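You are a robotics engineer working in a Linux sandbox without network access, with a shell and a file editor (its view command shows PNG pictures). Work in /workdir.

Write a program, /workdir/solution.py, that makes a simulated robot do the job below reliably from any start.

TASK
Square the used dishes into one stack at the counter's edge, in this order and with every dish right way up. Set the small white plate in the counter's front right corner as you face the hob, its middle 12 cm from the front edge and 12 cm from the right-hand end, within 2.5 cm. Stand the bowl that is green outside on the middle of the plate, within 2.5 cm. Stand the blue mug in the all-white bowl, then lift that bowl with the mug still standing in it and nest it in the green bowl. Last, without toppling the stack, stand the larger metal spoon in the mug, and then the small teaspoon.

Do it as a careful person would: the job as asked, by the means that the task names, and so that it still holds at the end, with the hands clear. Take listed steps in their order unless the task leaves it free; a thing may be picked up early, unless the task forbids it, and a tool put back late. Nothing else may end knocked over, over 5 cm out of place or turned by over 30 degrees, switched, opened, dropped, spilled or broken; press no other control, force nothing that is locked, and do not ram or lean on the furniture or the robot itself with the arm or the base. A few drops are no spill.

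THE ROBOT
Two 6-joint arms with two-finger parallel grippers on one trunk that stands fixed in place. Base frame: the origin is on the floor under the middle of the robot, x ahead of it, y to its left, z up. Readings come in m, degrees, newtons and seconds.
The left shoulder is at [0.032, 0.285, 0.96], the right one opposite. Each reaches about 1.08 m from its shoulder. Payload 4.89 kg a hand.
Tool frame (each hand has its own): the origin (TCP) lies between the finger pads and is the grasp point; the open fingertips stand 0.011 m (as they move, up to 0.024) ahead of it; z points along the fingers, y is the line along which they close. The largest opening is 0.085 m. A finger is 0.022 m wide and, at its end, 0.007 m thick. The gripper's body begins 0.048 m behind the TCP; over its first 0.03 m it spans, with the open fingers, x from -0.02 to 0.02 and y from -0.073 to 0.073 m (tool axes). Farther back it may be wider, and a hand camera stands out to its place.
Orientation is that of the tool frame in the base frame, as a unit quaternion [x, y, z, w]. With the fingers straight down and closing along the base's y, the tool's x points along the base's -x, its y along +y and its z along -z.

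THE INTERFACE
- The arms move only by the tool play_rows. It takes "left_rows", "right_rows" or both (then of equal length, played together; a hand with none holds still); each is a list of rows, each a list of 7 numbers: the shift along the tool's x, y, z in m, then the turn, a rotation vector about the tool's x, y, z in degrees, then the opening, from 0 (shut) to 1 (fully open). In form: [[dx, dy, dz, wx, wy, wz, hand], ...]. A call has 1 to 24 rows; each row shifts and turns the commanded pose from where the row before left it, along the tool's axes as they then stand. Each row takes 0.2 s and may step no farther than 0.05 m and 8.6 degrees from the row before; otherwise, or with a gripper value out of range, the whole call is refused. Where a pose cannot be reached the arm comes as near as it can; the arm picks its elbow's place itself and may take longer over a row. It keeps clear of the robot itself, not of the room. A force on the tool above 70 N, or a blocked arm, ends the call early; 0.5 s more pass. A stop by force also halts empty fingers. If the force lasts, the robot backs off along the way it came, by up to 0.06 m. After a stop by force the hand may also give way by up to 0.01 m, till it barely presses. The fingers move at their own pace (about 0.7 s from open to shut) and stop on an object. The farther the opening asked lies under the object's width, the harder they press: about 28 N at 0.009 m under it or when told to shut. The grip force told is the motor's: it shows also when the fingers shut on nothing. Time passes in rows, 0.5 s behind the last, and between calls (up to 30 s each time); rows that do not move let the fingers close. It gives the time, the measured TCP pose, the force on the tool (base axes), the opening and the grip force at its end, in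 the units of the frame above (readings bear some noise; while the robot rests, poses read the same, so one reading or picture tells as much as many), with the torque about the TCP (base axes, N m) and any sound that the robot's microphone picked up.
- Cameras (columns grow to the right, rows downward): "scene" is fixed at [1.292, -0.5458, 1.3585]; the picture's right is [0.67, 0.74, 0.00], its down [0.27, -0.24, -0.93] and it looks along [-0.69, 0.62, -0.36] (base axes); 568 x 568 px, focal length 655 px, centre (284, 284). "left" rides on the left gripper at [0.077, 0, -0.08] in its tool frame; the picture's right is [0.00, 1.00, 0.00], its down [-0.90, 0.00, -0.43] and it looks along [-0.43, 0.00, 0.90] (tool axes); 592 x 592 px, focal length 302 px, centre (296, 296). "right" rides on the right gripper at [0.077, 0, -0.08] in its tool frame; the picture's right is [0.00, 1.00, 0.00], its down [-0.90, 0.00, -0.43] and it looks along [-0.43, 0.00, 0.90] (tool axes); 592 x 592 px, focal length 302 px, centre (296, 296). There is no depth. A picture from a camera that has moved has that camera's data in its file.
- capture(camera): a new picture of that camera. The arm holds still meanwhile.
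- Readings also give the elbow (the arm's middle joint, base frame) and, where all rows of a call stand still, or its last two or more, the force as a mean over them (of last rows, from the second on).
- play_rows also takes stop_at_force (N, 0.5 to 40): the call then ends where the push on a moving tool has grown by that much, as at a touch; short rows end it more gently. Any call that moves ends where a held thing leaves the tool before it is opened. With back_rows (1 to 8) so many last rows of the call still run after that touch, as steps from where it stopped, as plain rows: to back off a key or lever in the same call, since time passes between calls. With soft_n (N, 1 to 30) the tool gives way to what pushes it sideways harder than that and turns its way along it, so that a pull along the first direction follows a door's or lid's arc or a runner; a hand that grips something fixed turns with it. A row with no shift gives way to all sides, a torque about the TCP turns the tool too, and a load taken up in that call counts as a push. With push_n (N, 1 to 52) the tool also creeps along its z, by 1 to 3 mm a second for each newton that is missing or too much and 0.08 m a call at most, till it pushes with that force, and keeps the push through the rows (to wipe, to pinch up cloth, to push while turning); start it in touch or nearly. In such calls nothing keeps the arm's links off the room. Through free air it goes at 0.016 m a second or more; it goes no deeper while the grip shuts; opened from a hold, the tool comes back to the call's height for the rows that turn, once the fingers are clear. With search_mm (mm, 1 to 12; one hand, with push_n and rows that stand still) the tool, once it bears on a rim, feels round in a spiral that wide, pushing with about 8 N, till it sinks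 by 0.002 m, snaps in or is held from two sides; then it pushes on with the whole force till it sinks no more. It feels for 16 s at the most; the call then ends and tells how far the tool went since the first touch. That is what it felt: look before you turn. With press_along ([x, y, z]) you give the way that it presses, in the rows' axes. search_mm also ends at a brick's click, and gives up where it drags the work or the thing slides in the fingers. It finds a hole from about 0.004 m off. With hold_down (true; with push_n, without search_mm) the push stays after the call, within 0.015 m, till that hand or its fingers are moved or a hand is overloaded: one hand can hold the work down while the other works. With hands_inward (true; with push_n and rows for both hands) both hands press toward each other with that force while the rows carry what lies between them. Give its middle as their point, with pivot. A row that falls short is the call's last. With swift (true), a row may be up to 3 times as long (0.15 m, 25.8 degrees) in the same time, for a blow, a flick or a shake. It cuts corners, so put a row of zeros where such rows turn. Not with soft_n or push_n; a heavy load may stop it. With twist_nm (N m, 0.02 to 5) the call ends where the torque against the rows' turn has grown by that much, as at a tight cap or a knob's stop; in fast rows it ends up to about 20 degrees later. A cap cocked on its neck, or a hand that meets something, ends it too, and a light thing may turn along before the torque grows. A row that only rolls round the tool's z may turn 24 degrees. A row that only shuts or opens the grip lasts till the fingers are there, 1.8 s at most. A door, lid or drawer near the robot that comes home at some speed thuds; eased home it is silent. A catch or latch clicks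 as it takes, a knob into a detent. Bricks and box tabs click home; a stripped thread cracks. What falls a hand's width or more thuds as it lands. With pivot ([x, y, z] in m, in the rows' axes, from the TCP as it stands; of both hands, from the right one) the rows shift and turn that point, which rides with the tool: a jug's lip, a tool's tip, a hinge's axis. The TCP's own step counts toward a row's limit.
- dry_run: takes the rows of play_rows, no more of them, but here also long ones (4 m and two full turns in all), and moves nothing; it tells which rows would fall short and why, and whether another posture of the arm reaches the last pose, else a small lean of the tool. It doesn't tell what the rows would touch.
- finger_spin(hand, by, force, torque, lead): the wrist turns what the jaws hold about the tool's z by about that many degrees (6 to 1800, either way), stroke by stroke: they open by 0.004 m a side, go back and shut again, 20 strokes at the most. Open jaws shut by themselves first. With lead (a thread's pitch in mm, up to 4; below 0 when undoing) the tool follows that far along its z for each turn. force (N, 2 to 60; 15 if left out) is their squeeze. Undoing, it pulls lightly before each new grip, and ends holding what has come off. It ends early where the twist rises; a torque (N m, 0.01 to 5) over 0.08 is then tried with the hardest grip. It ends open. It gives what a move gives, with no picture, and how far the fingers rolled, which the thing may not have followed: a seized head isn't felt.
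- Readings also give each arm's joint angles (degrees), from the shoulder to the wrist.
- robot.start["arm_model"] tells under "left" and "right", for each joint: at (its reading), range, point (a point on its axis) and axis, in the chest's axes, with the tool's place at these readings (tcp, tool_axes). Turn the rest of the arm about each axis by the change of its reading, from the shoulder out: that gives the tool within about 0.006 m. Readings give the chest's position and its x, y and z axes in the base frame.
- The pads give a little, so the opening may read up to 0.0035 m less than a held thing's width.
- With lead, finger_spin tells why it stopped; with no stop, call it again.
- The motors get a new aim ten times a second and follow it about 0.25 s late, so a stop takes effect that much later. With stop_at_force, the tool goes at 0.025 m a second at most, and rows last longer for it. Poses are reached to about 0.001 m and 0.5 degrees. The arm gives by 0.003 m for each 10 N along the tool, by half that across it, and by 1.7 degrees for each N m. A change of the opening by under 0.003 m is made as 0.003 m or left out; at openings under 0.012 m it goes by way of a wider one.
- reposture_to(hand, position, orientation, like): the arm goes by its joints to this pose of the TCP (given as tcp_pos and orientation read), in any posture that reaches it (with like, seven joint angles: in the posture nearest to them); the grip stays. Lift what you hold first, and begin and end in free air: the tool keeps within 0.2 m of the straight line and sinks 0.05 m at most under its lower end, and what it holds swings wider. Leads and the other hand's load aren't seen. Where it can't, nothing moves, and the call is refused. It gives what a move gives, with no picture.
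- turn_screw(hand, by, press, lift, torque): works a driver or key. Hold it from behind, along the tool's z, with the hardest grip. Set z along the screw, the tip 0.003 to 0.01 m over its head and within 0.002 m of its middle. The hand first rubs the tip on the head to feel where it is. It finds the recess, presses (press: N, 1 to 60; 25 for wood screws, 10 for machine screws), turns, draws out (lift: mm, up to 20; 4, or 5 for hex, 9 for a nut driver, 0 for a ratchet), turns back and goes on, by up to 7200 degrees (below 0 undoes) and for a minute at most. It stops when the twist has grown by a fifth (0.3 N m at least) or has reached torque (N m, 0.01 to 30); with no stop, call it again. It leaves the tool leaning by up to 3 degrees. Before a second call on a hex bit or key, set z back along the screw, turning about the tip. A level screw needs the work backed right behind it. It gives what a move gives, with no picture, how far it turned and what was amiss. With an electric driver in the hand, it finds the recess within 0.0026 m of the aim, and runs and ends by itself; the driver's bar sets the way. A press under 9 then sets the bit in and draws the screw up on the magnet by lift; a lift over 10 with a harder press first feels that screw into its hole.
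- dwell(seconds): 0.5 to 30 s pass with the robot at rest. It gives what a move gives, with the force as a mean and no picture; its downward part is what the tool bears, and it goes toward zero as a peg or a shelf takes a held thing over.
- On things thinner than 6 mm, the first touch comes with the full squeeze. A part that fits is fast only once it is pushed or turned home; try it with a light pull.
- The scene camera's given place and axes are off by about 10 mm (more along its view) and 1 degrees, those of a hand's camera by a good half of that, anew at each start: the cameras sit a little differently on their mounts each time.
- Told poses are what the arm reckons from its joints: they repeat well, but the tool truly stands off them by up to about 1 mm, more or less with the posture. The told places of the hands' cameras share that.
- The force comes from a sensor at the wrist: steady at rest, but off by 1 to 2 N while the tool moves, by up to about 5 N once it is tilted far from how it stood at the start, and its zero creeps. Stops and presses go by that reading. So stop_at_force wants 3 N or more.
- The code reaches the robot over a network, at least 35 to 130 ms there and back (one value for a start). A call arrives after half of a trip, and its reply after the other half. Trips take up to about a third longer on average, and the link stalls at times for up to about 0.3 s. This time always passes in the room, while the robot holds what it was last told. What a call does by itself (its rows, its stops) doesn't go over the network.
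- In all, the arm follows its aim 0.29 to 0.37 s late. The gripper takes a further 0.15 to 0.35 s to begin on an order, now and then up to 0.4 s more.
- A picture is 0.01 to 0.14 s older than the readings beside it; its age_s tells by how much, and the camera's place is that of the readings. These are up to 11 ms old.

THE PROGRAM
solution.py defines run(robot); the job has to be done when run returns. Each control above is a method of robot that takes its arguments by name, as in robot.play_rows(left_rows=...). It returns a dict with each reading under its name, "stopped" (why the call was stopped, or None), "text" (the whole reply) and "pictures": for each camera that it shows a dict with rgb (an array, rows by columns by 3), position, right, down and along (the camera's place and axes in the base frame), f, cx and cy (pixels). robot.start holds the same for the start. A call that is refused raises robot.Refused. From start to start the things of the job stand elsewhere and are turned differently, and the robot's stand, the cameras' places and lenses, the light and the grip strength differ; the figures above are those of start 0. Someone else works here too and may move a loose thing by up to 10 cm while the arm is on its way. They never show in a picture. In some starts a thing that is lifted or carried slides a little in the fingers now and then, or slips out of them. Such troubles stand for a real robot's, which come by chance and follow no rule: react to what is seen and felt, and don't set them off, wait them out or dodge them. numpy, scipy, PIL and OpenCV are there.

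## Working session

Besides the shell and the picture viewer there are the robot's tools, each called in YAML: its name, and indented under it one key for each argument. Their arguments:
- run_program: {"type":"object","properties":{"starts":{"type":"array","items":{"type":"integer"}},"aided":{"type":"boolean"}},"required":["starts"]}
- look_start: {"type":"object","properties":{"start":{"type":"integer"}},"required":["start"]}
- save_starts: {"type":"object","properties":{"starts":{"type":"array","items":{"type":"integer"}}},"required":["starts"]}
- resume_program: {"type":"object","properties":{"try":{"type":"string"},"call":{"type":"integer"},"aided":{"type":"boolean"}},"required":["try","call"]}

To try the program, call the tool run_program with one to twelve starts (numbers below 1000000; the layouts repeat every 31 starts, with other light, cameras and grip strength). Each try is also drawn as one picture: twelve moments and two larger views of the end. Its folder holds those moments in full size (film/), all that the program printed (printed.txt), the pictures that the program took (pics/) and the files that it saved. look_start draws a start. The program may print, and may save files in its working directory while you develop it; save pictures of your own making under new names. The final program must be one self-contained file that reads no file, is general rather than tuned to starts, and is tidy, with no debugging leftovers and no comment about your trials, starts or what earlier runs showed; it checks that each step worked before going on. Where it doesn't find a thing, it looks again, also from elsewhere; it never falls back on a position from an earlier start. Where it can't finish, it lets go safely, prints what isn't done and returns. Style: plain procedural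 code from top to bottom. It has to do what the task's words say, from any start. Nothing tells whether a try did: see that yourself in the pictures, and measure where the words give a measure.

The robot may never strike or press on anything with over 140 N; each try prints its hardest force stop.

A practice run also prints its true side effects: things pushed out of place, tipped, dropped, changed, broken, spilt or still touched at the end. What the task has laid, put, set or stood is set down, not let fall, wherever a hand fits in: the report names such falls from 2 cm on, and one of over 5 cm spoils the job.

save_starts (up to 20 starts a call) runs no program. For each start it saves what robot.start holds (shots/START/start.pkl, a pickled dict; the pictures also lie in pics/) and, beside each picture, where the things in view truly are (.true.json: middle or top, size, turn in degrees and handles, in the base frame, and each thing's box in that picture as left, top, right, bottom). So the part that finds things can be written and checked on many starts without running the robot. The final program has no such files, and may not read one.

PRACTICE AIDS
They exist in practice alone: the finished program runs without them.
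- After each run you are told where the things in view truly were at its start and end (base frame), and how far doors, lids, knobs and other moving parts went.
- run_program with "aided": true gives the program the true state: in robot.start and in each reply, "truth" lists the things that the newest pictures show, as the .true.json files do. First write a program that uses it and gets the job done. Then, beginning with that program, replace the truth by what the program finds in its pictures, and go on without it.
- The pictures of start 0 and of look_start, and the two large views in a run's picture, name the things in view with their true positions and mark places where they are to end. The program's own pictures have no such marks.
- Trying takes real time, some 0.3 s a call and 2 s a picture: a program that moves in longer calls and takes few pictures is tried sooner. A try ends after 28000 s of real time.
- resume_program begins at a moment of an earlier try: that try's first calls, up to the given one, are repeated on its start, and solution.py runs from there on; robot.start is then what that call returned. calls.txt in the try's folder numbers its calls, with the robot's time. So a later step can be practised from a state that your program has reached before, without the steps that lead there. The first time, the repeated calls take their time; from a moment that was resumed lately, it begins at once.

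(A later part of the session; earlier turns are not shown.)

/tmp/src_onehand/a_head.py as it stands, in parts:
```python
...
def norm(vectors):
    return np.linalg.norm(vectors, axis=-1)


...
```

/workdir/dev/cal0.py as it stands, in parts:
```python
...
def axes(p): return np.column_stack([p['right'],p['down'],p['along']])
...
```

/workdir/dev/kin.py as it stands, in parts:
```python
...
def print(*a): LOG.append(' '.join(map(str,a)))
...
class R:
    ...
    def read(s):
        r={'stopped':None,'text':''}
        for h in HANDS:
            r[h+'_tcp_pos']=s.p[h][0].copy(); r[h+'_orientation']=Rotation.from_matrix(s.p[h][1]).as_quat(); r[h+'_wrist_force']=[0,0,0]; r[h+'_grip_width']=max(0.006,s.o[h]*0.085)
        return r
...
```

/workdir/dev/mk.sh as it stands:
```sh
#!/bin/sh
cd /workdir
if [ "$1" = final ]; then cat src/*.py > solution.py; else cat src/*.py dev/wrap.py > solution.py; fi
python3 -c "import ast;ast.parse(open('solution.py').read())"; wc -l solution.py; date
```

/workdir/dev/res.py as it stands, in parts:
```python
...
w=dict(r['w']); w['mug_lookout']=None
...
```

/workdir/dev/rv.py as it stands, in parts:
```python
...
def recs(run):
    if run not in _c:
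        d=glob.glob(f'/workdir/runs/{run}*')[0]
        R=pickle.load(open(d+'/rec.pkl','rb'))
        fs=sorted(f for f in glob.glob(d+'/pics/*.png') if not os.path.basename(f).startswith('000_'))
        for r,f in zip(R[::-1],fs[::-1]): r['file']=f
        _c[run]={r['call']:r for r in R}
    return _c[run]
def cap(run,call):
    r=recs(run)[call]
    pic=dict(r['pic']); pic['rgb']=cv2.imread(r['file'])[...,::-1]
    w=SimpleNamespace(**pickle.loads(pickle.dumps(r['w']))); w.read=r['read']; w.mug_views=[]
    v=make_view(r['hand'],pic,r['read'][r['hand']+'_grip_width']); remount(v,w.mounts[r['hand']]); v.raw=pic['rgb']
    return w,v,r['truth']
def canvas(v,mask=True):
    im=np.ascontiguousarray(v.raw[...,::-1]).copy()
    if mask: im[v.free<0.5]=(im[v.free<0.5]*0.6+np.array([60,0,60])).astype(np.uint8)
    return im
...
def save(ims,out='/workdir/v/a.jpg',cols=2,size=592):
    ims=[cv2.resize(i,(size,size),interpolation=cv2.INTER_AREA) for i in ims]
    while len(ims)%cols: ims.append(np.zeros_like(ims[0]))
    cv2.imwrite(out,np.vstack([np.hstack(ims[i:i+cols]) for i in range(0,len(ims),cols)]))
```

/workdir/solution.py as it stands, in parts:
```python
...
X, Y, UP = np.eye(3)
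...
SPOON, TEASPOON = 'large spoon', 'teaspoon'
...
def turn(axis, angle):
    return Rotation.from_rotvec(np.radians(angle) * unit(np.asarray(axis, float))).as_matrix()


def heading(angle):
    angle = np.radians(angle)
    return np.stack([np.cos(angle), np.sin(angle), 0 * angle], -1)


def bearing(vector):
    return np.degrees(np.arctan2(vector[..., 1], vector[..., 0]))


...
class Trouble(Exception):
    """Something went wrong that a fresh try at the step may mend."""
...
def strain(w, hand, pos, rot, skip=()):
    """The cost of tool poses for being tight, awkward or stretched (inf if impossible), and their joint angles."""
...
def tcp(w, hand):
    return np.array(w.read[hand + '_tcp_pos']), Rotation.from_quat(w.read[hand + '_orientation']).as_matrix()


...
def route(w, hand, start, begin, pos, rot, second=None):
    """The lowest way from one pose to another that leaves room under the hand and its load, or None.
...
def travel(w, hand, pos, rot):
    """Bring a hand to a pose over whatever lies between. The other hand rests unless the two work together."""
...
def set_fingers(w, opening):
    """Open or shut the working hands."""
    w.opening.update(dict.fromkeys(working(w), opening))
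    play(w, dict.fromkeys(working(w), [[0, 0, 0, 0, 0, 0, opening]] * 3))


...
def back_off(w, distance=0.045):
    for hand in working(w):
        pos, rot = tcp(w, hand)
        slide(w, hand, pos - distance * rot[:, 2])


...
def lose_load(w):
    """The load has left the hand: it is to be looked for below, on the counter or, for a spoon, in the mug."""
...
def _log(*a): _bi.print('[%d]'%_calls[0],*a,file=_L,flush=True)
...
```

```bash
cd /workdir && sh dev/mk.sh && python3 - <<'E'
import glob,re,numpy as np
for f in sorted(glob.glob('runs/*/log.txt')):
    L=open(f).read().split('\n')
    for i,l in enumerate(L):
        if 'slipped out' in l and 'PRINT' in l:
            # previous moves since grip
            j=i-1; mv=[]
            while j>0 and 'PLAN' not in L[j] or (j>0 and 'upright' in L[j]):
                m=re.search(r'\. (left|right) n(\d+) (\[[^\]]*\]).* w ([\d.]+) gf ([\d.]+)( in row (\d+))?',L[j])
                if m: mv.append((int(m.group(2)),np.array(eval(m.group(3))),float(m.group(5)),m.group(7)))
                j-=1
            mv=mv[::-1]
            k=[a for a,x in enumerate(mv) if x[2]>10]
            if not k: continue
            mv=mv[k[0]:]
            rows=sum(x[0] for x in mv[1:-1])+int(mv[-1][3] or mv[-1][0])
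            print(f[5:-8],l.split('the ')[1][:11],'rows',rows,'from',mv[0][1].round(2),'at',mv[-1][1].round(2),'dist %.2f'%np.linalg.norm(mv[-1][1]-mv[0][1]))
E
```

```text
1625 solution.py
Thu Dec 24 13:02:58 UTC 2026
018_start2 teaspoon sl rows 13 from [0.55 0.36 0.94] at [0.57 0.28 0.99] dist 0.10
018_start2 teaspoon sl rows 14 from [0.57 0.32 0.94] at [0.59 0.22 0.99] dist 0.12
018_start2 teaspoon sl rows 7 from [0.59 0.25 0.94] at [0.59 0.25 0.96] dist 0.03
018_start4 large spoon rows 28 from [0.54 0.48 0.94] at [0.62 0.12 1.08] dist 0.40
020_start2 teaspoon sl rows 35 from [0.6  0.41 0.94] at [ 0.56 -0.11  1.11] dist 0.56
020_start6 teaspoon sl rows 31 from [0.68 0.39 0.94] at [ 0.62 -0.01  1.07] dist 0.42
020_start9 large spoon rows 7 from [0.41 0.63 0.94] at [0.41 0.63 0.96] dist 0.02
023_start13 white bowl  rows 68 from [0.48 0.08 0.98] at [ 0.55 -0.19  1.07] dist 0.29
026_start15 white bowl  rows 23 from [0.48 0.14 0.97] at [ 0.54 -0.13  1.05] dist 0.29
026_start17 teaspoon sl rows 16 from [0.64 0.43 0.94] at [0.62 0.29 1.  ] dist 0.16
026_start17 teaspoon sl rows 7 from [0.63 0.33 0.94] at [0.63 0.33 0.96] dist 0.02
026_start17 teaspoon sl rows 23 from [0.63 0.33 0.94] at [0.58 0.04 1.06] dist 0.32
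026_start17 teaspoon sl rows 15 from [0.61 0.02 0.94] at [ 0.58 -0.08  1.03] dist 0.14
028_start13 teaspoon sl rows 20 from [0.5  0.36 0.94] at [0.58 0.15 1.03] dist 0.25
029_start13 large spoon rows 27 from [0.53 0.51 0.94] at [0.53 0.15 1.07] dist 0.39
030_start38 large spoon rows 37 from [0.54 0.56 0.94] at [ 0.61 -0.    1.12] dist 0.59
030_start39 green bowl  rows 26 from [0.68 0.07 0.98] at [ 0.55 -0.22  1.03] dist 0.32
030_start39 large spoon rows 38 from [0.49 0.55 0.94] at [0.61 0.15 1.08] dist 0.44
033_start39 large spoon rows 40 from [0.49 0.55 0.94] at [0.61 0.13 1.09] dist 0.46
033_start42 green bowl  rows 45 from [0.7  0.02 0.98] at [ 0.52 -0.4   1.04] dist 0.46
033_start47 large spoon rows 14 from [0.62 0.52 0.94] at [0.61 0.44 0.98] dist 0.09
033_start50 green bowl  rows 62 from [0.66 0.08 0.98] at [ 0.48 -0.35  1.03] dist 0.47
034_start42 teaspoon sl rows 11 from [0.5  0.28 0.94] at [0.52 0.25 0.98] dist 0.06
034_start62 plate slipp rows 16 from [ 0.57 -0.12  0.94] at [ 0.62 -0.23  0.98] dist 0.12
035_start66 large spoon rows 31 from [0.54 0.48 0.94] at [0.61 0.04 1.1 ] dist 0.48
035_start70 large spoon rows 7 from [0.53 0.62 0.94] at [0.53 0.62 0.96] dist 0.02
035_start70 teaspoon sl rows 13 from [0.5  0.45 0.94] at [0.53 0.37 0.99] dist 0.10
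036_start75 green bowl  rows 12 from [0.66 0.08 0.98] at [0.65 0.05 1.04] dist 0.07
036_start80 large spoon rows 20 from [0.55 0.49 0.94] at [0.54 0.26 1.03] dist 0.25
036_start80 large spoon rows 13 from [0.53 0.27 0.94] at [0.56 0.2  0.99] dist 0.10
```

```bash
cd /workdir && cat dev/res.py && sed -n '/PLAN large/,$p' runs/036_start74/log.txt | cut -c1-170 | head -30; grep -n "spoon large" runs/036_start74/log.txt | head -3 | cut -c1-150
```

```text
"""append the state at a capture of a run to solution.py"""
import sys,base64
exec(open('/workdir/dev/rv.py').read())
r=recs(sys.argv[1])[int(sys.argv[2])]
w=dict(r['w']); w['mug_lookout']=None
open('/workdir/solution.py','a').write(f"\n_RESUME={base64.b64encode(pickle.dumps(w))!r}\n_RCALL={sys.argv[2]}\n")
print({k:v for k,v in w.items() if k in('busy','load','opening','unsure','standing')})
[100] PLAN large spoon ('left', (35, 0))
[102] spoon large spoon True score 0.74 [570.9 645.7 910.7] yaw -130 [1.6 0.8] T(yaw -131 tilt 0)
[104] spoon large spoon True score 0.76 [570.4 645.5 910.7] yaw -130 [1.1 0.6] T(yaw -131 tilt 0)
[105]    . left n4 [0.527, 0.5944, 0.9451] F [1.2, 0.3, -1.0] w 0.0256 gf 0.0 
[106]    . left n7 [0.5269, 0.5944, 0.9361] F [1.2, 0.8, -0.5] w 0.0256 gf 0.1 in row 6 (left hand): TOUCH; the c
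[107]    . left n3 [0.5268, 0.5945, 0.9364] F [1.0, 0.9, 0.2] w 0.0094 gf 31.2 
[108]    . left n7 [0.5265, 0.5943, 0.961] F [1.2, 0.7, -1.1] w 0.0094 gf 31.9 
[108] route left zmax 1.197 zmed 1.079 n 60
[108] PLAN upright -10
[108] route left zmax 1.197 zmed 1.079 n 60
[109]    . left n24 [0.6194, 0.1462, 1.0912] F [0.5, 0.6, -1.0] w 0.0094 gf 31.8 
[110]    . left n20 [0.5189, -0.2245, 1.1986] F [-0.1, 1.2, -0.5] w 0.0094 gf 31.4 
[111] gauge large spoon tip [92.  -0.  78.8] mid [12.1 -0.  28.3] true [12.9 -0.5 30.9] T(yaw 161 tilt 77)
[111] spot mug True sup [0.73] [ 520.3 -224.5 1050.2] tilt 1.3 err[ 4.7 -2.1  0.7] T(yaw -14 tilt 2) handle 56
[112]    . left n5 [0.5227, -0.2273, 1.1902] F [0.0, 1.6, -0.3] w 0.0094 gf 32.4 
[113]    . left n12 [0.5228, -0.2268, 1.1308] F [0.2, 1.0, -0.9] w 0.0094 gf 31.7 
[114]    . left n22 [0.5219, -0.2261, 1.085] F [0.2, 1.3, 0.6] w 0.0094 gf 31.9 in row 18 (left hand): TOUCH; the 
[115]    . left n3 [0.5219, -0.2261, 1.085] F [0.1, 1.7, -0.3] w 0.0187 gf 0.0 
[118] MOVED spoon [ 530. -226. 1167.] -> [ 544. -230. 1036.] tilt 54
[118] spot mug True sup [0.97] [ 518.3 -223.3 1050.2] tilt 1.0 err[ 2.7 -0.9  0.7] T(yaw -14 tilt 2) handle 344
[118] handles [344] T(yaw 169 tilt 54) T(yaw -90 tilt 0) T(yaw -14 tilt 2)
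[118] spot white bowl True sup [0.82] [ 523.6 -222.7 1009.7] tilt 0.2 err[0.6 0.3 0.7] T(yaw -90 tilt 0) 
[118] spot plate True sup [1.0] [ 524.4 -226.2  930.7] tilt 0.0 err[ 1.4 -0.2  0.7] T(yaw -5 tilt 0) 
[120] spoon teaspoon True score 0.69 [535.7 459.8 910.7] yaw -90 [ 0.7 -0.2] T(yaw -90 tilt 0)
[122] spoon teaspoon True score 0.76 [535.2 461.2 910.7] yaw -90 [0.3 1.2] T(yaw -90 tilt 0)
[122] PLAN teaspoon ('left', (35, 0))
[124] spoon teaspoon True score 0.68 [535.5 461.4 910.7] yaw -90 [0.8 1.4] T(yaw -90 tilt 0)
[126] spoon teaspoon True score 0.70 [535.4 461.2 910.7] yaw -90 [0.7 1.2] T(yaw -90 tilt 0)
[127]    . left n4 [0.5355, 0.4171, 0.944] F [0.5, 1.0, -1.0] w 0.0256 gf 0.1 
[128]    . left n7 [0.5355, 0.4162, 0.9361] F [-0.1, 1.0, -0.1] w 0.0256 gf 0.2 in row 6 (left hand): TOUCH; the c
82:[94] spoon large spoon True score 0.74 [569.4 646.5 910.7] yaw -130 [1.  0.8] T(yaw -131 tilt 0)
83:[96] spoon large spoon True score 0.56 [560.7 634.5 910.7] yaw -129 [ -6.7 -12. ] T(yaw -131 tilt 0)
84:[98] spoon large spoon True score 0.76 [570.8 644.6 910.7] yaw -131 [ 1.3 -0.2] T(yaw -131 tilt 0)
```

```bash
cd /workdir && cat > dev/exp.py <<'E'

# ======== experiment: put a spoon somewhere awkward
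_EXP=_MODE
_pu=plan_upright
def plan_upright(w):
    name=w.load.name; mode=_EXP[name].pop(0) if _EXP[name] else None
    if mode is None: return _pu(w)
    hand=w.busy; p,R=tcp(w,hand); ax=R@w.load.axes[:,0]
    if mode=='flip':
        opts=[]
        for yaw in (90,-90,60,-60,120,-120):
            for roll in (125,-125):
                R2=turn(heading(yaw),roll)@turn(UP,yaw-bearing(ax))@R
                if R2[0,2]>0.3:
                    for P in (np.array([0.5,0.55 if name==SPOON else 0.2,1.04]),):
                        if route(w,hand,p,R,P,R2) is not None: opts.append((-R2[0,2],P,R2))
        _,P,R2=min(opts,key=lambda o:o[0])
    else:
        P,yaw=mode; P=np.array(P); R2=turn(UP,yaw-bearing(ax))@R
    travel(w,hand,P,R2)
    ld=w.load; w.load=None
    set_fingers(w,0.6); back_off(w,0.05); w.load=ld
    lose_load(w)
    raise Trouble(f'the {name} slipped out of the fingers (forced)')
E
sh dev/mk.sh && python3 dev/res.py 036_start74 100 && echo "_MODE={SPOON:['flip'],TEASPOON:['flip']}" >> solution.py && cat dev/exp.py >> solution.py
```

```text
1625 solution.py
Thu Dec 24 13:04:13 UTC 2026
{'opening': {'left': 1.0, 'right': 1.0}, 'busy': 'left', 'load': None, 'unsure': set(), 'standing': {}}
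```

resume_program:
  try: "036_start74"
  call: 100
  aided: true

```text
start 74: the program crashed; ended at 356 s after 54 calls; force stops 0; side effects: teaspoon is still touched; picture: runs/037_start74/film.png
truly, at the start (base frame, m): side plate middle [0.51, -0.055, 0.92], turned -6.0 degrees; counter front strip top [0.535, 0.75, 0.91], turned -90.0 degrees; scrap bowl middle [0.698, 0.25, 0.944], turned -108.0 degrees; mug middle [0.795, -0.247, 0.957], turned -46.0 degrees; cereal bowl middle [0.495, 0.179, 0.944], turned -90.0 degrees; spoon middle [0.508, 0.573, 0.919], turned -131.0 degrees; teaspoon middle [0.535, 0.39, 0.917], turned -90.0 degrees; front right knob middle [0.71, 0.45, 0.93], turned to 0.0 degrees (shut 0.0, open 240.0)
truly, at the end (base frame, m): side plate middle [0.523, -0.226, 0.92], turned -5.0 degrees; scrap bowl middle [0.523, -0.223, 0.95], turned -106.0 degrees; mug middle [0.534, -0.227, 1.002], turned -14.0 degrees; cereal bowl middle [0.523, -0.223, 0.975], turned -90.0 degrees; spoon middle [0.544, -0.23, 1.036], turned 169.0 degrees; teaspoon middle [0.535, 0.39, 0.942], turned -91.0 degrees; front right knob middle [0.71, 0.45, 0.93], turned to 0.0 degrees (shut 0.0, open 240.0); back right knob middle [0.71, 0.56, 0.93], turned to 0.0 degrees (shut 0.0, open 240.0); warming knob middle [0.71, 0.75, 0.93], turned to 0.0 degrees (shut 0.0, open 240.0); onion slice middle [0.887, 0.247, 0.943], turned 141.0 degrees; onion slice middle [0.925, 0.271, 0.936], turned 86.0 degrees; stock pot middle [0.931, 0.583, 0.982], turned -90.0 degrees; glass lid middle [0.931, 0.585, 1.073], turned -90.0 degrees; steel bowl middle [0.929, 0.217, 0.949], turned -90.0 degrees
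truly, parts that move: front right knob turns from 0 (shut) to 240 (open) degrees: 0 at the start, 0 to 0 on the way, 0 at the end; oven temperature dial turns from 0 (shut) to 260 (open) degrees: 0 at the start, 0 to 0 on the way, 0 at the end; warming knob turns from 0 (shut) to 240 (open) degrees: 0 at the start, 0 to 0 on the way, 0 at the end; top utensil unit drawer slides from 0 (shut) to 475 (open) mm: 0 at the start, 0 to 0 on the way, 0 at the end; back right knob turns from 0 (shut) to 240 (open) degrees: 0 at the start, 0 to 0 on the way, 0 at the end; store cupboard door turns from 0 (shut) to 108 (open) degrees: 0 at the start, 0 to 0 on the way, 0 at the end; second utensil unit drawer slides from 0 (shut) to 475 (open) mm: 0 at the start, 0 to 0 on the way, 0 at the end; back left knob turns from 0 (shut) to 240 (open) degrees: 0 at the start, 0 to 0 on the way, 0 at the end
Trouble: the large spoon slipped out of the fingers (forced).
Traceback (most recent call last):
  File "solution.py", line 1621, in run
    try: _run(_Robot(robot))
         ~~~~^^^^^^^^^^^^^^^
  File "solution.py", line 1529, in run
    finishes = (withdraw,) if work(w) else (set_back, set_down, withdraw)
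                              ~~~~^^^
  File "solution.py", line 1508, in work
    (stack_dish if todo[0] in RADIUS else stand_spoon)(w, todo[0])
    ~~~~~~~~~~~~~~~~~~~~~~~~~~~~~~~~~~~~~~~~~~~~~~~~~~^^^^^^^^^^^^
  File "solution.py", line 1426, in stand_spoon
    yaw = plan_upright(w)
  File "solution.py", line 1646, in plan_upright
    _,P,R2=min(opts,key=lambda o:o[0])
           ~~~^^^^^^^^^^^^^^^^^^^^^^^^
ValueError: min() iterable argument is empty
```

```bash
cd /workdir; grep -v "route none" runs/037_start74/log.txt | sed -n '8,44p' | cut -c1-170
```

```text
[112]    . left n3 [0.5265, 0.5935, 0.9364] F [1.4, 1.0, 0.6] w 0.0094 gf 32.3 
[113]    . left n7 [0.5266, 0.5942, 0.9612] F [1.1, 0.2, -2.2] w 0.0094 gf 31.6 
[113] route left zmax 1.095 zmed 1.001 n 35
[113] route left zmax 1.095 zmed 1.001 n 35
[114]    . left n24 [0.502, 0.5537, 1.0543] F [2.1, 4.1, -1.2] w 0.0094 gf 31.7 
[115]    . left n6 [0.4997, 0.5494, 1.0393] F [2.2, 4.5, -0.4] w 0.0094 gf 31.7 
[116]    . left n3 [0.4997, 0.5495, 1.0392] F [2.1, 4.4, 0.3] w 0.0515 gf 0.0 
[117] PRINT Trouble: the large spoon slipped out of the fingers (forced).
[118]    . left n3 [0.4665, 0.5787, 1.0163] F [2.9, 4.1, -0.2] w 0.0515 gf 0.2 
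[122] MOVED spoon [508. 573. 919.] -> [456. 614. 919.] tilt 0
[122] spoon large spoon True score 0.72 [507.6 693.7 910.7] yaw -122 [ 1.2 -0.2] T(yaw -123 tilt 0)
[124] spoon large spoon True score 0.70 [506.9 694.7 910.7] yaw -122 [1.2 0.3] T(yaw -123 tilt 0)
[124] PLAN large spoon ('left', (35, 0))
[126] spoon large spoon True score 0.71 [507.9 693.7 910.7] yaw -122 [ 1.3 -0.1] T(yaw -123 tilt 0)
[128] spoon large spoon True score 0.70 [507.7 694.1 910.7] yaw -122 [1.1 0.3] T(yaw -123 tilt 0)
[129]    . left n4 [0.4717, 0.6376, 0.9443] F [1.1, 0.9, -1.2] w 0.0252 gf 0.2 
[130]    . left n7 [0.4718, 0.6375, 0.9359] F [1.2, 0.9, -0.4] w 0.0252 gf 0.0 in row 6 (left hand): TOUCH; the c
[131]    . left n3 [0.4719, 0.6375, 0.9362] F [1.3, 0.3, 0.2] w 0.0094 gf 32.0 
[132]    . left n7 [0.4715, 0.6375, 0.9606] F [0.8, 1.2, -2.2] w 0.0094 gf 31.7 
[132] route left zmax 1.197 zmed 1.079 n 63
[132] PLAN upright -10
[132] route left zmax 1.197 zmed 1.079 n 63
[133]    . left n24 [0.6013, 0.1943, 1.0843] F [-0.1, 0.9, -0.9] w 0.0094 gf 31.9 
[134]    . left n22 [0.523, -0.2243, 1.1983] F [0.3, 1.8, -0.9] w 0.0094 gf 31.4 
[135] gauge large spoon tip [92.  -0.  78.8] mid [12.1 -0.  28.3] true [13.7  0.3 31.2] T(yaw 161 tilt 78)
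[135] spot mug True sup [0.71] [ 520.5 -224.5 1050.2] tilt 1.4 err[ 4.9 -2.   0.7] T(yaw -14 tilt 2) handle 356
[136]    . left n5 [0.5238, -0.2281, 1.1903] F [-0.8, 1.5, -0.6] w 0.0094 gf 31.7 
[137]    . left n12 [0.523, -0.2263, 1.1303] F [-0.2, 1.8, -0.2] w 0.0094 gf 31.5 
[138]    . left n22 [0.5222, -0.2255, 1.0853] F [0.4, 1.3, 0.9] w 0.0094 gf 31.7 in row 17 (left hand): TOUCH; the 
[139]    . left n3 [0.5222, -0.2255, 1.0853] F [-0.2, 1.7, -0.2] w 0.0187 gf 0.1 
[142] MOVED spoon [ 534. -225. 1166.] -> [ 544. -230. 1036.] tilt 54
[142] spot mug True sup [0.97] [ 518.2 -223.6 1050.2] tilt 1.1 err[ 2.7 -1.2  0.7] T(yaw -14 tilt 2) handle 344
[142] handles [348] T(yaw 169 tilt 54) T(yaw -90 tilt 0) T(yaw -14 tilt 2)
[142] spot white bowl True sup [0.76] [ 523.4 -223.  1009.7] tilt 0.1 err[0.4 0.  0.7] T(yaw -90 tilt 0) 
[142] spot plate True sup [1.0] [ 524.3 -226.6  930.7] tilt 0.0 err[ 1.3 -0.6  0.7] T(yaw -5 tilt 0) 
[144] spoon teaspoon True score 0.76 [535.  460.8 910.7] yaw -90 [0.5 0.8] T(yaw -90 tilt 0)
[146] spoon teaspoon True score 0.73 [534.7 460.8 910.7] yaw -89 [0.8 0.8] T(yaw -90 tilt 0)
```

```bash
cd /workdir && python3 - <<'E'
s=open('dev/exp.py').read()
s=s.replace("for yaw in (90,-90,60,-60,120,-120):","for yaw in range(-180,180,30):").replace("for roll in (125,-125):","for roll in (150,-150,135,-135,120,-120):")
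s=s.replace("(np.array([0.5,0.55 if name==SPOON else 0.2,1.04]),)","(np.array([0.47,0.6 if name==SPOON else 0.35,z]) for z in (1.0,1.05))")
s=s.replace("if route(w,hand,p,R,P,R2) is not None: opts.append((-R2[0,2],P,R2))","if np.isfinite(strain(w,hand,P,R2)[0]) and route(w,hand,p,R,P,R2) is not None: opts.append((-abs(roll)/100-R2[0,2]/5+P[2],P,R2))")
s=s.replace("        _,P,R2=min(opts,key=lambda o:o[0])","        if not opts: return _pu(w)\n        _,P,R2=min(opts,key=lambda o:o[0]); _log('FLIP',_)")
open('dev/exp.py','w').write(s)
E
sh dev/mk.sh && python3 dev/res.py 036_start74 100 && echo "_MODE={SPOON:['flip'],TEASPOON:['flip',((0.53,-0.085,1.06),-60)]}" >> solution.py && cat dev/exp.py >> solution.py
```

```text
1625 solution.py
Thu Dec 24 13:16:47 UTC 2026
{'opening': {'left': 1.0, 'right': 1.0}, 'busy': 'left', 'load': None, 'unsure': set(), 'standing': {}}
```

resume_program:
  try: "036_start74"
  call: 100
  aided: true

```text
start 74: the program ran to its end; ended at 489 s after 107 calls; force stops 0; side effects: none; picture: runs/038_start74/film.png
truly, at the start (base frame, m): side plate middle [0.51, -0.055, 0.92], turned -6.0 degrees; counter front strip top [0.535, 0.75, 0.91], turned -90.0 degrees; scrap bowl middle [0.698, 0.25, 0.944], turned -108.0 degrees; mug middle [0.795, -0.247, 0.957], turned -46.0 degrees; cereal bowl middle [0.495, 0.179, 0.944], turned -90.0 degrees; spoon middle [0.508, 0.573, 0.919], turned -131.0 degrees; teaspoon middle [0.535, 0.39, 0.917], turned -90.0 degrees; front right knob middle [0.71, 0.45, 0.93], turned to 0.0 degrees (shut 0.0, open 240.0)
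truly, at the end (base frame, m): side plate middle [0.523, -0.226, 0.92], turned -5.0 degrees; counter front strip top [0.535, 0.75, 0.91], turned -90.0 degrees; scrap bowl middle [0.523, -0.223, 0.95], turned -106.0 degrees; mug middle [0.535, -0.227, 1.001], turned -13.0 degrees; cereal bowl middle [0.523, -0.223, 0.975], turned -90.0 degrees; spoon middle [0.544, -0.23, 1.037], turned 175.0 degrees; teaspoon middle [0.527, -0.254, 1.028], turned 99.0 degrees; warming knob middle [0.71, 0.75, 0.93], turned to 0.0 degrees (shut 0.0, open 240.0)
truly, parts that move: front right knob turns from 0 (shut) to 240 (open) degrees: 0 at the start, 0 to 0 on the way, 0 at the end; back right knob turns from 0 (shut) to 240 (open) degrees: 0 at the start, 0 to 0 on the way, 0 at the end; oven temperature dial turns from 0 (shut) to 260 (open) degrees: 0 at the start, 0 to 0 on the way, 0 at the end; warming knob turns from 0 (shut) to 240 (open) degrees: 0 at the start, 0 to 0 on the way, 0 at the end; back left knob turns from 0 (shut) to 240 (open) degrees: 0 at the start, 0 to 0 on the way, 0 at the end; oven door turns from 0 (shut) to 88 (open) degrees: -0 at the start, -0 to -0 on the way, -0 at the end; store cupboard door turns from 0 (shut) to 108 (open) degrees: 0 at the start, 0 to 0 on the way, 0 at the end
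Trouble: the large spoon slipped out of the fingers (forced).
Trouble: the left arm fell short.
Trouble: the teaspoon slipped out of the fingers (forced).
Trouble: the teaspoon slipped out of the fingers (forced).
The stack stands in the corner with both spoons in the mug.
```

```bash
cd /workdir; grep "PRINT\|spoon large\|spoon teasp\|MOVED\|FLIP\|gauge\|handles\|TOUCH\|n3 " runs/038_start74/log.txt | cut -c1-150
```

```text
[103] spoon large spoon True score 0.72 [570.  646.3 910.7] yaw -130 [1.3 0.8] T(yaw -131 tilt 0)
[105] spoon large spoon True score 0.63 [570.1 645.3 910.7] yaw -130 [1.  0.2] T(yaw -131 tilt 0)
[107] spoon large spoon True score 0.73 [570.6 645.6 910.7] yaw -130 [1.3 0.6] T(yaw -131 tilt 0)
[109] spoon large spoon True score 0.76 [570.6 645.4 910.7] yaw -130 [1.3 0.5] T(yaw -131 tilt 0)
[111]    . left n7 [0.527, 0.5942, 0.9359] F [1.0, 0.8, 0.1] w 0.0256 gf 0.2 in row 7 (left hand): TOUCH; the c
[112]    . left n3 [0.527, 0.5943, 0.9362] F [0.7, 1.0, 0.2] w 0.0094 gf 31.7 
[113] FLIP -0.4136041482033823
[116]    . left n3 [0.4695, 0.6006, 1.0497] F [2.6, 4.4, 0.2] w 0.0515 gf 0.0 
[117] PRINT Trouble: the large spoon slipped out of the fingers (forced).
[118]    . left n3 [0.4416, 0.6293, 1.021] F [2.5, 4.3, 0.7] w 0.0515 gf 0.2 
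[120] PRINT Trouble: the left arm fell short.
[121]    . left n3 [0.4375, 0.6477, 1.1062] F [0.1, 0.1, -0.6] w 0.0853 gf 0.1 
[124] MOVED spoon [508. 573. 919.] -> [470. 642. 919.] tilt 17
[124] spoon large spoon True score 0.71 [390.6 692.6 910.7] yaw -32 [ 0.3 -0.2] T(yaw -31 tilt 17)
[126] spoon large spoon True score 0.65 [390.1 692.  910.7] yaw -32 [ 0.3 -0. ] T(yaw -31 tilt 17)
[128] spoon large spoon True score 0.64 [390.5 692.5 910.7] yaw -32 [0.5 0.2] T(yaw -31 tilt 17)
[130] spoon large spoon True score 0.53 [391.6 692.4 910.7] yaw -32 [ 1.5 -0.1] T(yaw -31 tilt 17)
[132]    . left n7 [0.4487, 0.6562, 0.936] F [-0.2, 1.4, 0.2] w 0.0256 gf 0.1 in row 7 (left hand): TOUCH; the c
[133]    . left n3 [0.4487, 0.6563, 0.9363] F [0.7, 2.2, 0.2] w 0.0086 gf 31.7 
[137] gauge large spoon tip [89.1 -4.1 81.1] mid [10.8 -0.  28.3] true [11.4 -1.7 28.7] T(yaw 175 tilt 79)
[140]    . left n22 [0.522, -0.2213, 1.0822] F [0.5, 2.1, 1.1] w 0.0086 gf 31.2 in row 18 (left hand): TOUCH; the 
[141]    . left n3 [0.522, -0.2213, 1.0821] F [0.3, 2.1, 0.3] w 0.0184 gf 0.0 
[144] MOVED spoon [ 529. -228. 1169.] -> [ 544. -228. 1037.] tilt 55
[144] handles [353] T(yaw 177 tilt 55) T(yaw -90 tilt 0) T(yaw -14 tilt 2)
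[146] spoon teaspoon True score 0.61 [534.7 460.  910.7] yaw -90 [-0.2  0. ] T(yaw -90 tilt 0)
[148] spoon teaspoon True score 0.75 [535.3 461.3 910.7] yaw -90 [0.5 1.3] T(yaw -90 tilt 0)
[150] spoon teaspoon True score 0.70 [535.3 461.3 910.7] yaw -90 [0.7 1.3] T(yaw -90 tilt 0)
[152] spoon teaspoon True score 0.70 [535.3 461.8 910.7] yaw -90 [0.6 1.8] T(yaw -90 tilt 0)
[154]    . left n7 [0.5352, 0.4171, 0.9357] F [1.1, 1.7, -0.5] w 0.0256 gf 0.0 in row 7 (left hand): TOUCH; the c
[155]    . left n3 [0.5351, 0.4171, 0.936] F [0.1, 1.4, 0.0] w 0.0072 gf 32.2 
[156] FLIP -0.26537268781619927
[159]    . left n3 [0.4704, 0.3497, 1.0498] F [2.3, 4.8, 0.3] w 0.0508 gf 0.1 
[160] PRINT Trouble: the teaspoon slipped out of the fingers (forced).
[161]    . left n3 [0.4408, 0.3851, 1.0297] F [2.4, 4.4, 0.7] w 0.0508 gf 0.1 
[164] MOVED teaspoon [535. 390. 917.] -> [495. 216. 917.] tilt 13
[164] spoon teaspoon False score 0.42 [279.3 380.8 910.7] yaw -78 [-200.7   96.4] T(yaw 116 tilt 13)
[166] spoon teaspoon True score 0.67 [526.7 152.7 910.7] yaw 116 [ 0.6 -0.6] T(yaw 116 tilt 13)
[168] spoon teaspoon True score 0.61 [529.8 151.8 910.7] yaw 118 [ 2.  -2.4] T(yaw 116 tilt 13)
[170] spoon teaspoon True score 0.70 [528.1 152.8 910.7] yaw 117 [ 1.3 -0.8] T(yaw 116 tilt 13)
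[172] spoon teaspoon True score 0.62 [528.5 152.8 910.7] yaw 117 [ 1.5 -1. ] T(yaw 116 tilt 13)
[174]    . left n7 [0.5081, 0.1929, 0.936] F [-0.2, 0.7, 2.4] w 0.0256 gf 0.1 in row 7 (left hand): TOUCH; the c
[175]    . left n3 [0.5082, 0.1928, 0.9363] F [-0.1, 1.1, 2.6] w 0.0072 gf 32.1 
[179]    . left n3 [0.531, -0.0852, 1.0607] F [0.5, 1.7, -1.3] w 0.0511 gf 0.0 
[180] PRINT Trouble: the teaspoon slipped out of the fingers (forced).
[181]    . left n3 [0.5166, -0.0604, 1.101] F [0.4, 1.5, -0.8] w 0.0511 gf 0.0 
[184] MOVED teaspoon [495. 216. 917.] -> [561. -78. 917.] tilt 13
[184] spoon teaspoon True score 0.74 [517.2 -22.5 910.7] yaw -51 [0.1 1. ] T(yaw -53 tilt 13)
[186] spoon teaspoon True score 0.67 [517.8 -22.5 910.7] yaw -51 [0.8 1. ] T(yaw -53 tilt 13)
[188] spoon teaspoon True score 0.58 [517.6 -22.4 910.7] yaw -51 [0.3 0.9] T(yaw -53 tilt 13)
[190] spoon teaspoon True score 0.53 [516.8 -21.7 910.7] yaw -52 [-0.7  1.5] T(yaw -53 tilt 13)
[192]    . left n7 [0.5446, -0.0569, 0.9359] F [0.3, 1.6, -0.1] w 0.0256 gf 0.0 in row 7 (left hand): TOUCH; the c
[193]    . left n3 [0.5445, -0.0569, 0.9362] F [0.0, 1.6, 0.4] w 0.0072 gf 31.8 
[197] gauge teaspoon tip [66.9  3.2 70.8] mid [ 9.5 -0.  30.7] true [10.8  1.  31. ] T(yaw 97 tilt 81)
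[200]    . left n22 [0.5205, -0.2423, 1.0582] F [1.2, 1.4, -0.4] w 0.0072 gf 31.5 in row 19 (left hand): TOUCH; the 
[201]    . left n3 [0.5201, -0.2422, 1.0586] F [-0.8, 2.5, 0.1] w 0.0187 gf 0.0 
[204] MOVED teaspoon [ 528. -252. 1142.] -> [ 527. -254. 1028.] tilt 79
[204] handles [289, 353] T(yaw 175 tilt 56) T(yaw 99 tilt 79) T(yaw -13 tilt 4)
[207] PRINT The stack stands in the corner with both spoons in the mug.
```

```bash
cd /workdir && sh dev/mk.sh && python3 dev/res.py 036_start74 100 && echo "_MODE={SPOON:[((0.54,-0.045,1.10),-70)],TEASPOON:[((0.54,-0.105,1.10),-80)]}" >> solution.py && cat dev/exp.py >> solution.py
```

```text
1625 solution.py
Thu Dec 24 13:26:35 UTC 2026
{'opening': {'left': 1.0, 'right': 1.0}, 'busy': 'left', 'load': None, 'unsure': set(), 'standing': {}}
```

resume_program:
  try: "036_start74"
  call: 100
  aided: true

```text
start 74: the program ran to its end; ended at 1047 s after 354 calls; force stops 0; side effects: none; picture: runs/039_start74/film.png
truly, at the start (base frame, m): side plate middle [0.51, -0.055, 0.92], turned -6.0 degrees; counter front strip top [0.535, 0.75, 0.91], turned -90.0 degrees; scrap bowl middle [0.698, 0.25, 0.944], turned -108.0 degrees; mug middle [0.795, -0.247, 0.957], turned -46.0 degrees; cereal bowl middle [0.495, 0.179, 0.944], turned -90.0 degrees; spoon middle [0.508, 0.573, 0.919], turned -131.0 degrees; teaspoon middle [0.535, 0.39, 0.917], turned -90.0 degrees; front right knob middle [0.71, 0.45, 0.93], turned to 0.0 degrees (shut 0.0, open 240.0)
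truly, at the end (base frame, m): side plate middle [0.523, -0.226, 0.92], turned -5.0 degrees; counter front strip top [0.535, 0.75, 0.91], turned -90.0 degrees; scrap bowl middle [0.523, -0.223, 0.95], turned -106.0 degrees; mug middle [0.534, -0.227, 1.002], turned -14.0 degrees; cereal bowl middle [0.523, -0.223, 0.975], turned -90.0 degrees; spoon middle [0.544, -0.23, 1.037], turned 169.0 degrees; teaspoon middle [0.52, -0.168, 1.0], turned -40.0 degrees; warming knob middle [0.71, 0.75, 0.93], turned to 0.0 degrees (shut 0.0, open 240.0)
truly, parts that move: front right knob turns from 0 (shut) to 240 (open) degrees: 0 at the start, 0 to 0 on the way, 0 at the end; back right knob turns from 0 (shut) to 240 (open) degrees: 0 at the start, 0 to 0 on the way, 0 at the end; oven temperature dial turns from 0 (shut) to 260 (open) degrees: 0 at the start, 0 to 0 on the way, 0 at the end; warming knob turns from 0 (shut) to 240 (open) degrees: 0 at the start, 0 to 0 on the way, 0 at the end; back left knob turns from 0 (shut) to 240 (open) degrees: 0 at the start, 0 to 0 on the way, 0 at the end; store cupboard door turns from 0 (shut) to 108 (open) degrees: 0 at the start, 0 to 0 on the way, 0 at the end; oven mode dial turns from 0 (shut) to 270 (open) degrees: 0 at the start, 0 to 0 on the way, 0 at the end; front left knob turns from 0 (shut) to 240 (open) degrees: 0 at the start, 0 to 0 on the way, 0 at the end
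Trouble: the large spoon slipped out of the fingers (forced).
Trouble: the teaspoon slipped out of the fingers (forced).
Trouble: the teaspoon is nowhere to be seen.
Trouble: the teaspoon is nowhere to be seen.
Trouble: the teaspoon is nowhere to be seen.
Trouble: the teaspoon is nowhere to be seen.
Trouble: the teaspoon is nowhere to be seen.
Not done: the teaspoon in the mug.
```

```bash
cd /workdir; grep "PRINT\|MOVED" runs/039_start74/log.txt | cut -c1-150 | head -8; grep "spoon large" runs/039_start74/log.txt | sed -n 5,8p | cut -c1-150;  grep "spoon teasp" runs/039_start74/log.txt | sed -n 5,9p | cut -c1-150; grep -c "spoon teaspoon True" runs/039_start74/log.txt; cat > /tmp/h.py <<'E'
exec(open('/workdir/dev/rv.py').read())
R=recs('039_start74'); import re
c0=[int(x) for x in re.findall(r'\[(\d+)\] PRINT Trouble: the teaspoon slipped',open('/workdir/runs/039_start74/log.txt').read())][0]
cs=[c for c in sorted(R) if c>c0][:2]
save([canvas(cap('039_start74',c)[1],False) for c in cs])
E
python3 /tmp/h.py
```

```text
[117] PRINT Trouble: the large spoon slipped out of the fingers (forced).
[121] MOVED spoon [508. 573. 919.] -> [550. -45. 919.] tilt 0
[141] MOVED spoon [ 530. -227. 1165.] -> [ 544. -230. 1037.] tilt 54
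[157] PRINT Trouble: the teaspoon slipped out of the fingers (forced).
[161] MOVED teaspoon [535. 390. 917.] -> [ 520. -168. 1000.] tilt 87
[214] PRINT Trouble: the teaspoon is nowhere to be seen.
[276] PRINT Trouble: the teaspoon is nowhere to be seen.
[332] PRINT Trouble: the teaspoon is nowhere to be seen.
[121] spoon large spoon True score 0.69 [527.   47.  910.7] yaw -76 [0.3 0.4] T(yaw -76 tilt 0)
[123] spoon large spoon True score 0.71 [526.7  46.6 910.7] yaw -75 [0.6 0.2] T(yaw -76 tilt 0)
[125] spoon large spoon True score 0.62 [527.3  47.6 910.7] yaw -76 [0.3 0.9] T(yaw -76 tilt 0)
[127] spoon large spoon True score 0.70 [527.2  47.  910.7] yaw -76 [0.3 0.3] T(yaw -76 tilt 0)
[161] spoon teaspoon False score 0.40 [ 610.4 -170.9  910.7] yaw 166 [22.4 13.6] T(yaw -40 tilt 87)
[163] spoon teaspoon False score 0.43 [ 638.  -304.7  910.7] yaw 130 [ 73.  -83.1] T(yaw -40 tilt 87)
[165] spoon teaspoon False score 0.40 [ 449.7 -349.4  910.7] yaw 97 [ -78.8 -111.9] T(yaw -40 tilt 87)
[167] spoon teaspoon False score 0.43 [ 675.2 -242.2  910.7] yaw 137 [103.7 -26.8] T(yaw -40 tilt 87)
[169] spoon teaspoon True score 0.45 [ 389.4 -142.5  910.7] yaw 3 [-60.7  29.5] T(yaw -40 tilt 87)
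26
```

View /workdir/v/a.jpg

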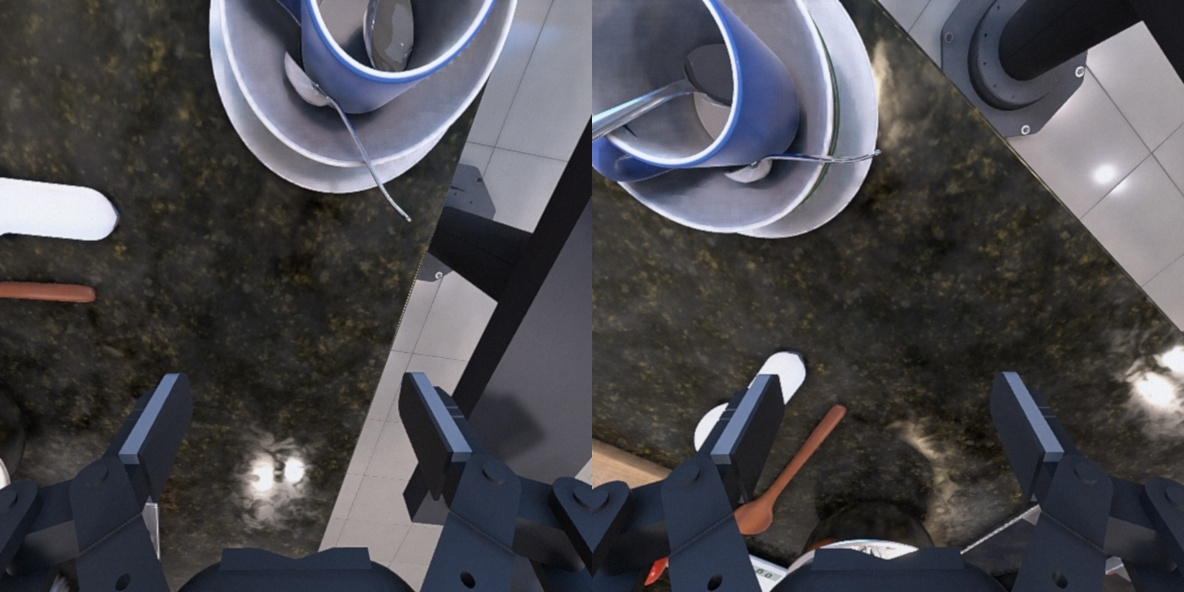

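```bash
cd /workdir && sh dev/mk.sh && timeout 400 python3 dev/kin.py 0 10 | tail -3; sh dev/mk.sh final && python3 - <<'E'
import ast,re
s=open('solution.py').read(); t=ast.parse(s)
names=[n.name for n in t.body if isinstance(n,(ast.FunctionDef,ast.ClassDef))]+[x.id for n in t.body if isinstance(n,ast.Assign) for tg in n.targets for x in ast.walk(tg) if isinstance(x,ast.Name)]
print('unused',[n for n in names if len(re.findall(r'\b'+n+r'\b',s))<2])
print('long',[i+1 for i,l in enumerate(s.split('\n')) if len(l)>115])
print('io',re.findall(r'open\(|pickle|truth|import os|sleep',s))
print(re.findall(r'\n\n\n\n',s).__len__(), repr(s[-120:]))
E
cp solution.py dev/final_v1.py
```

```text
1625 solution.py
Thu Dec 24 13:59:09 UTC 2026
5 rows 1184 bad 1 5s ['p:l170/-15', 'g:l150/0', 'm:r-140/15', 'w:r-100l90/0'] [('left', 173, -30), ('left', 113, -90)] [] 0 
1538 solution.py
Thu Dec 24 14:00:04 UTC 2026
unused []
long []
io []
0 "or name in open_steps(w)) + '.')\n    else:\n        print('The stack stands in the corner with both spoons in the mug.')\n"
```

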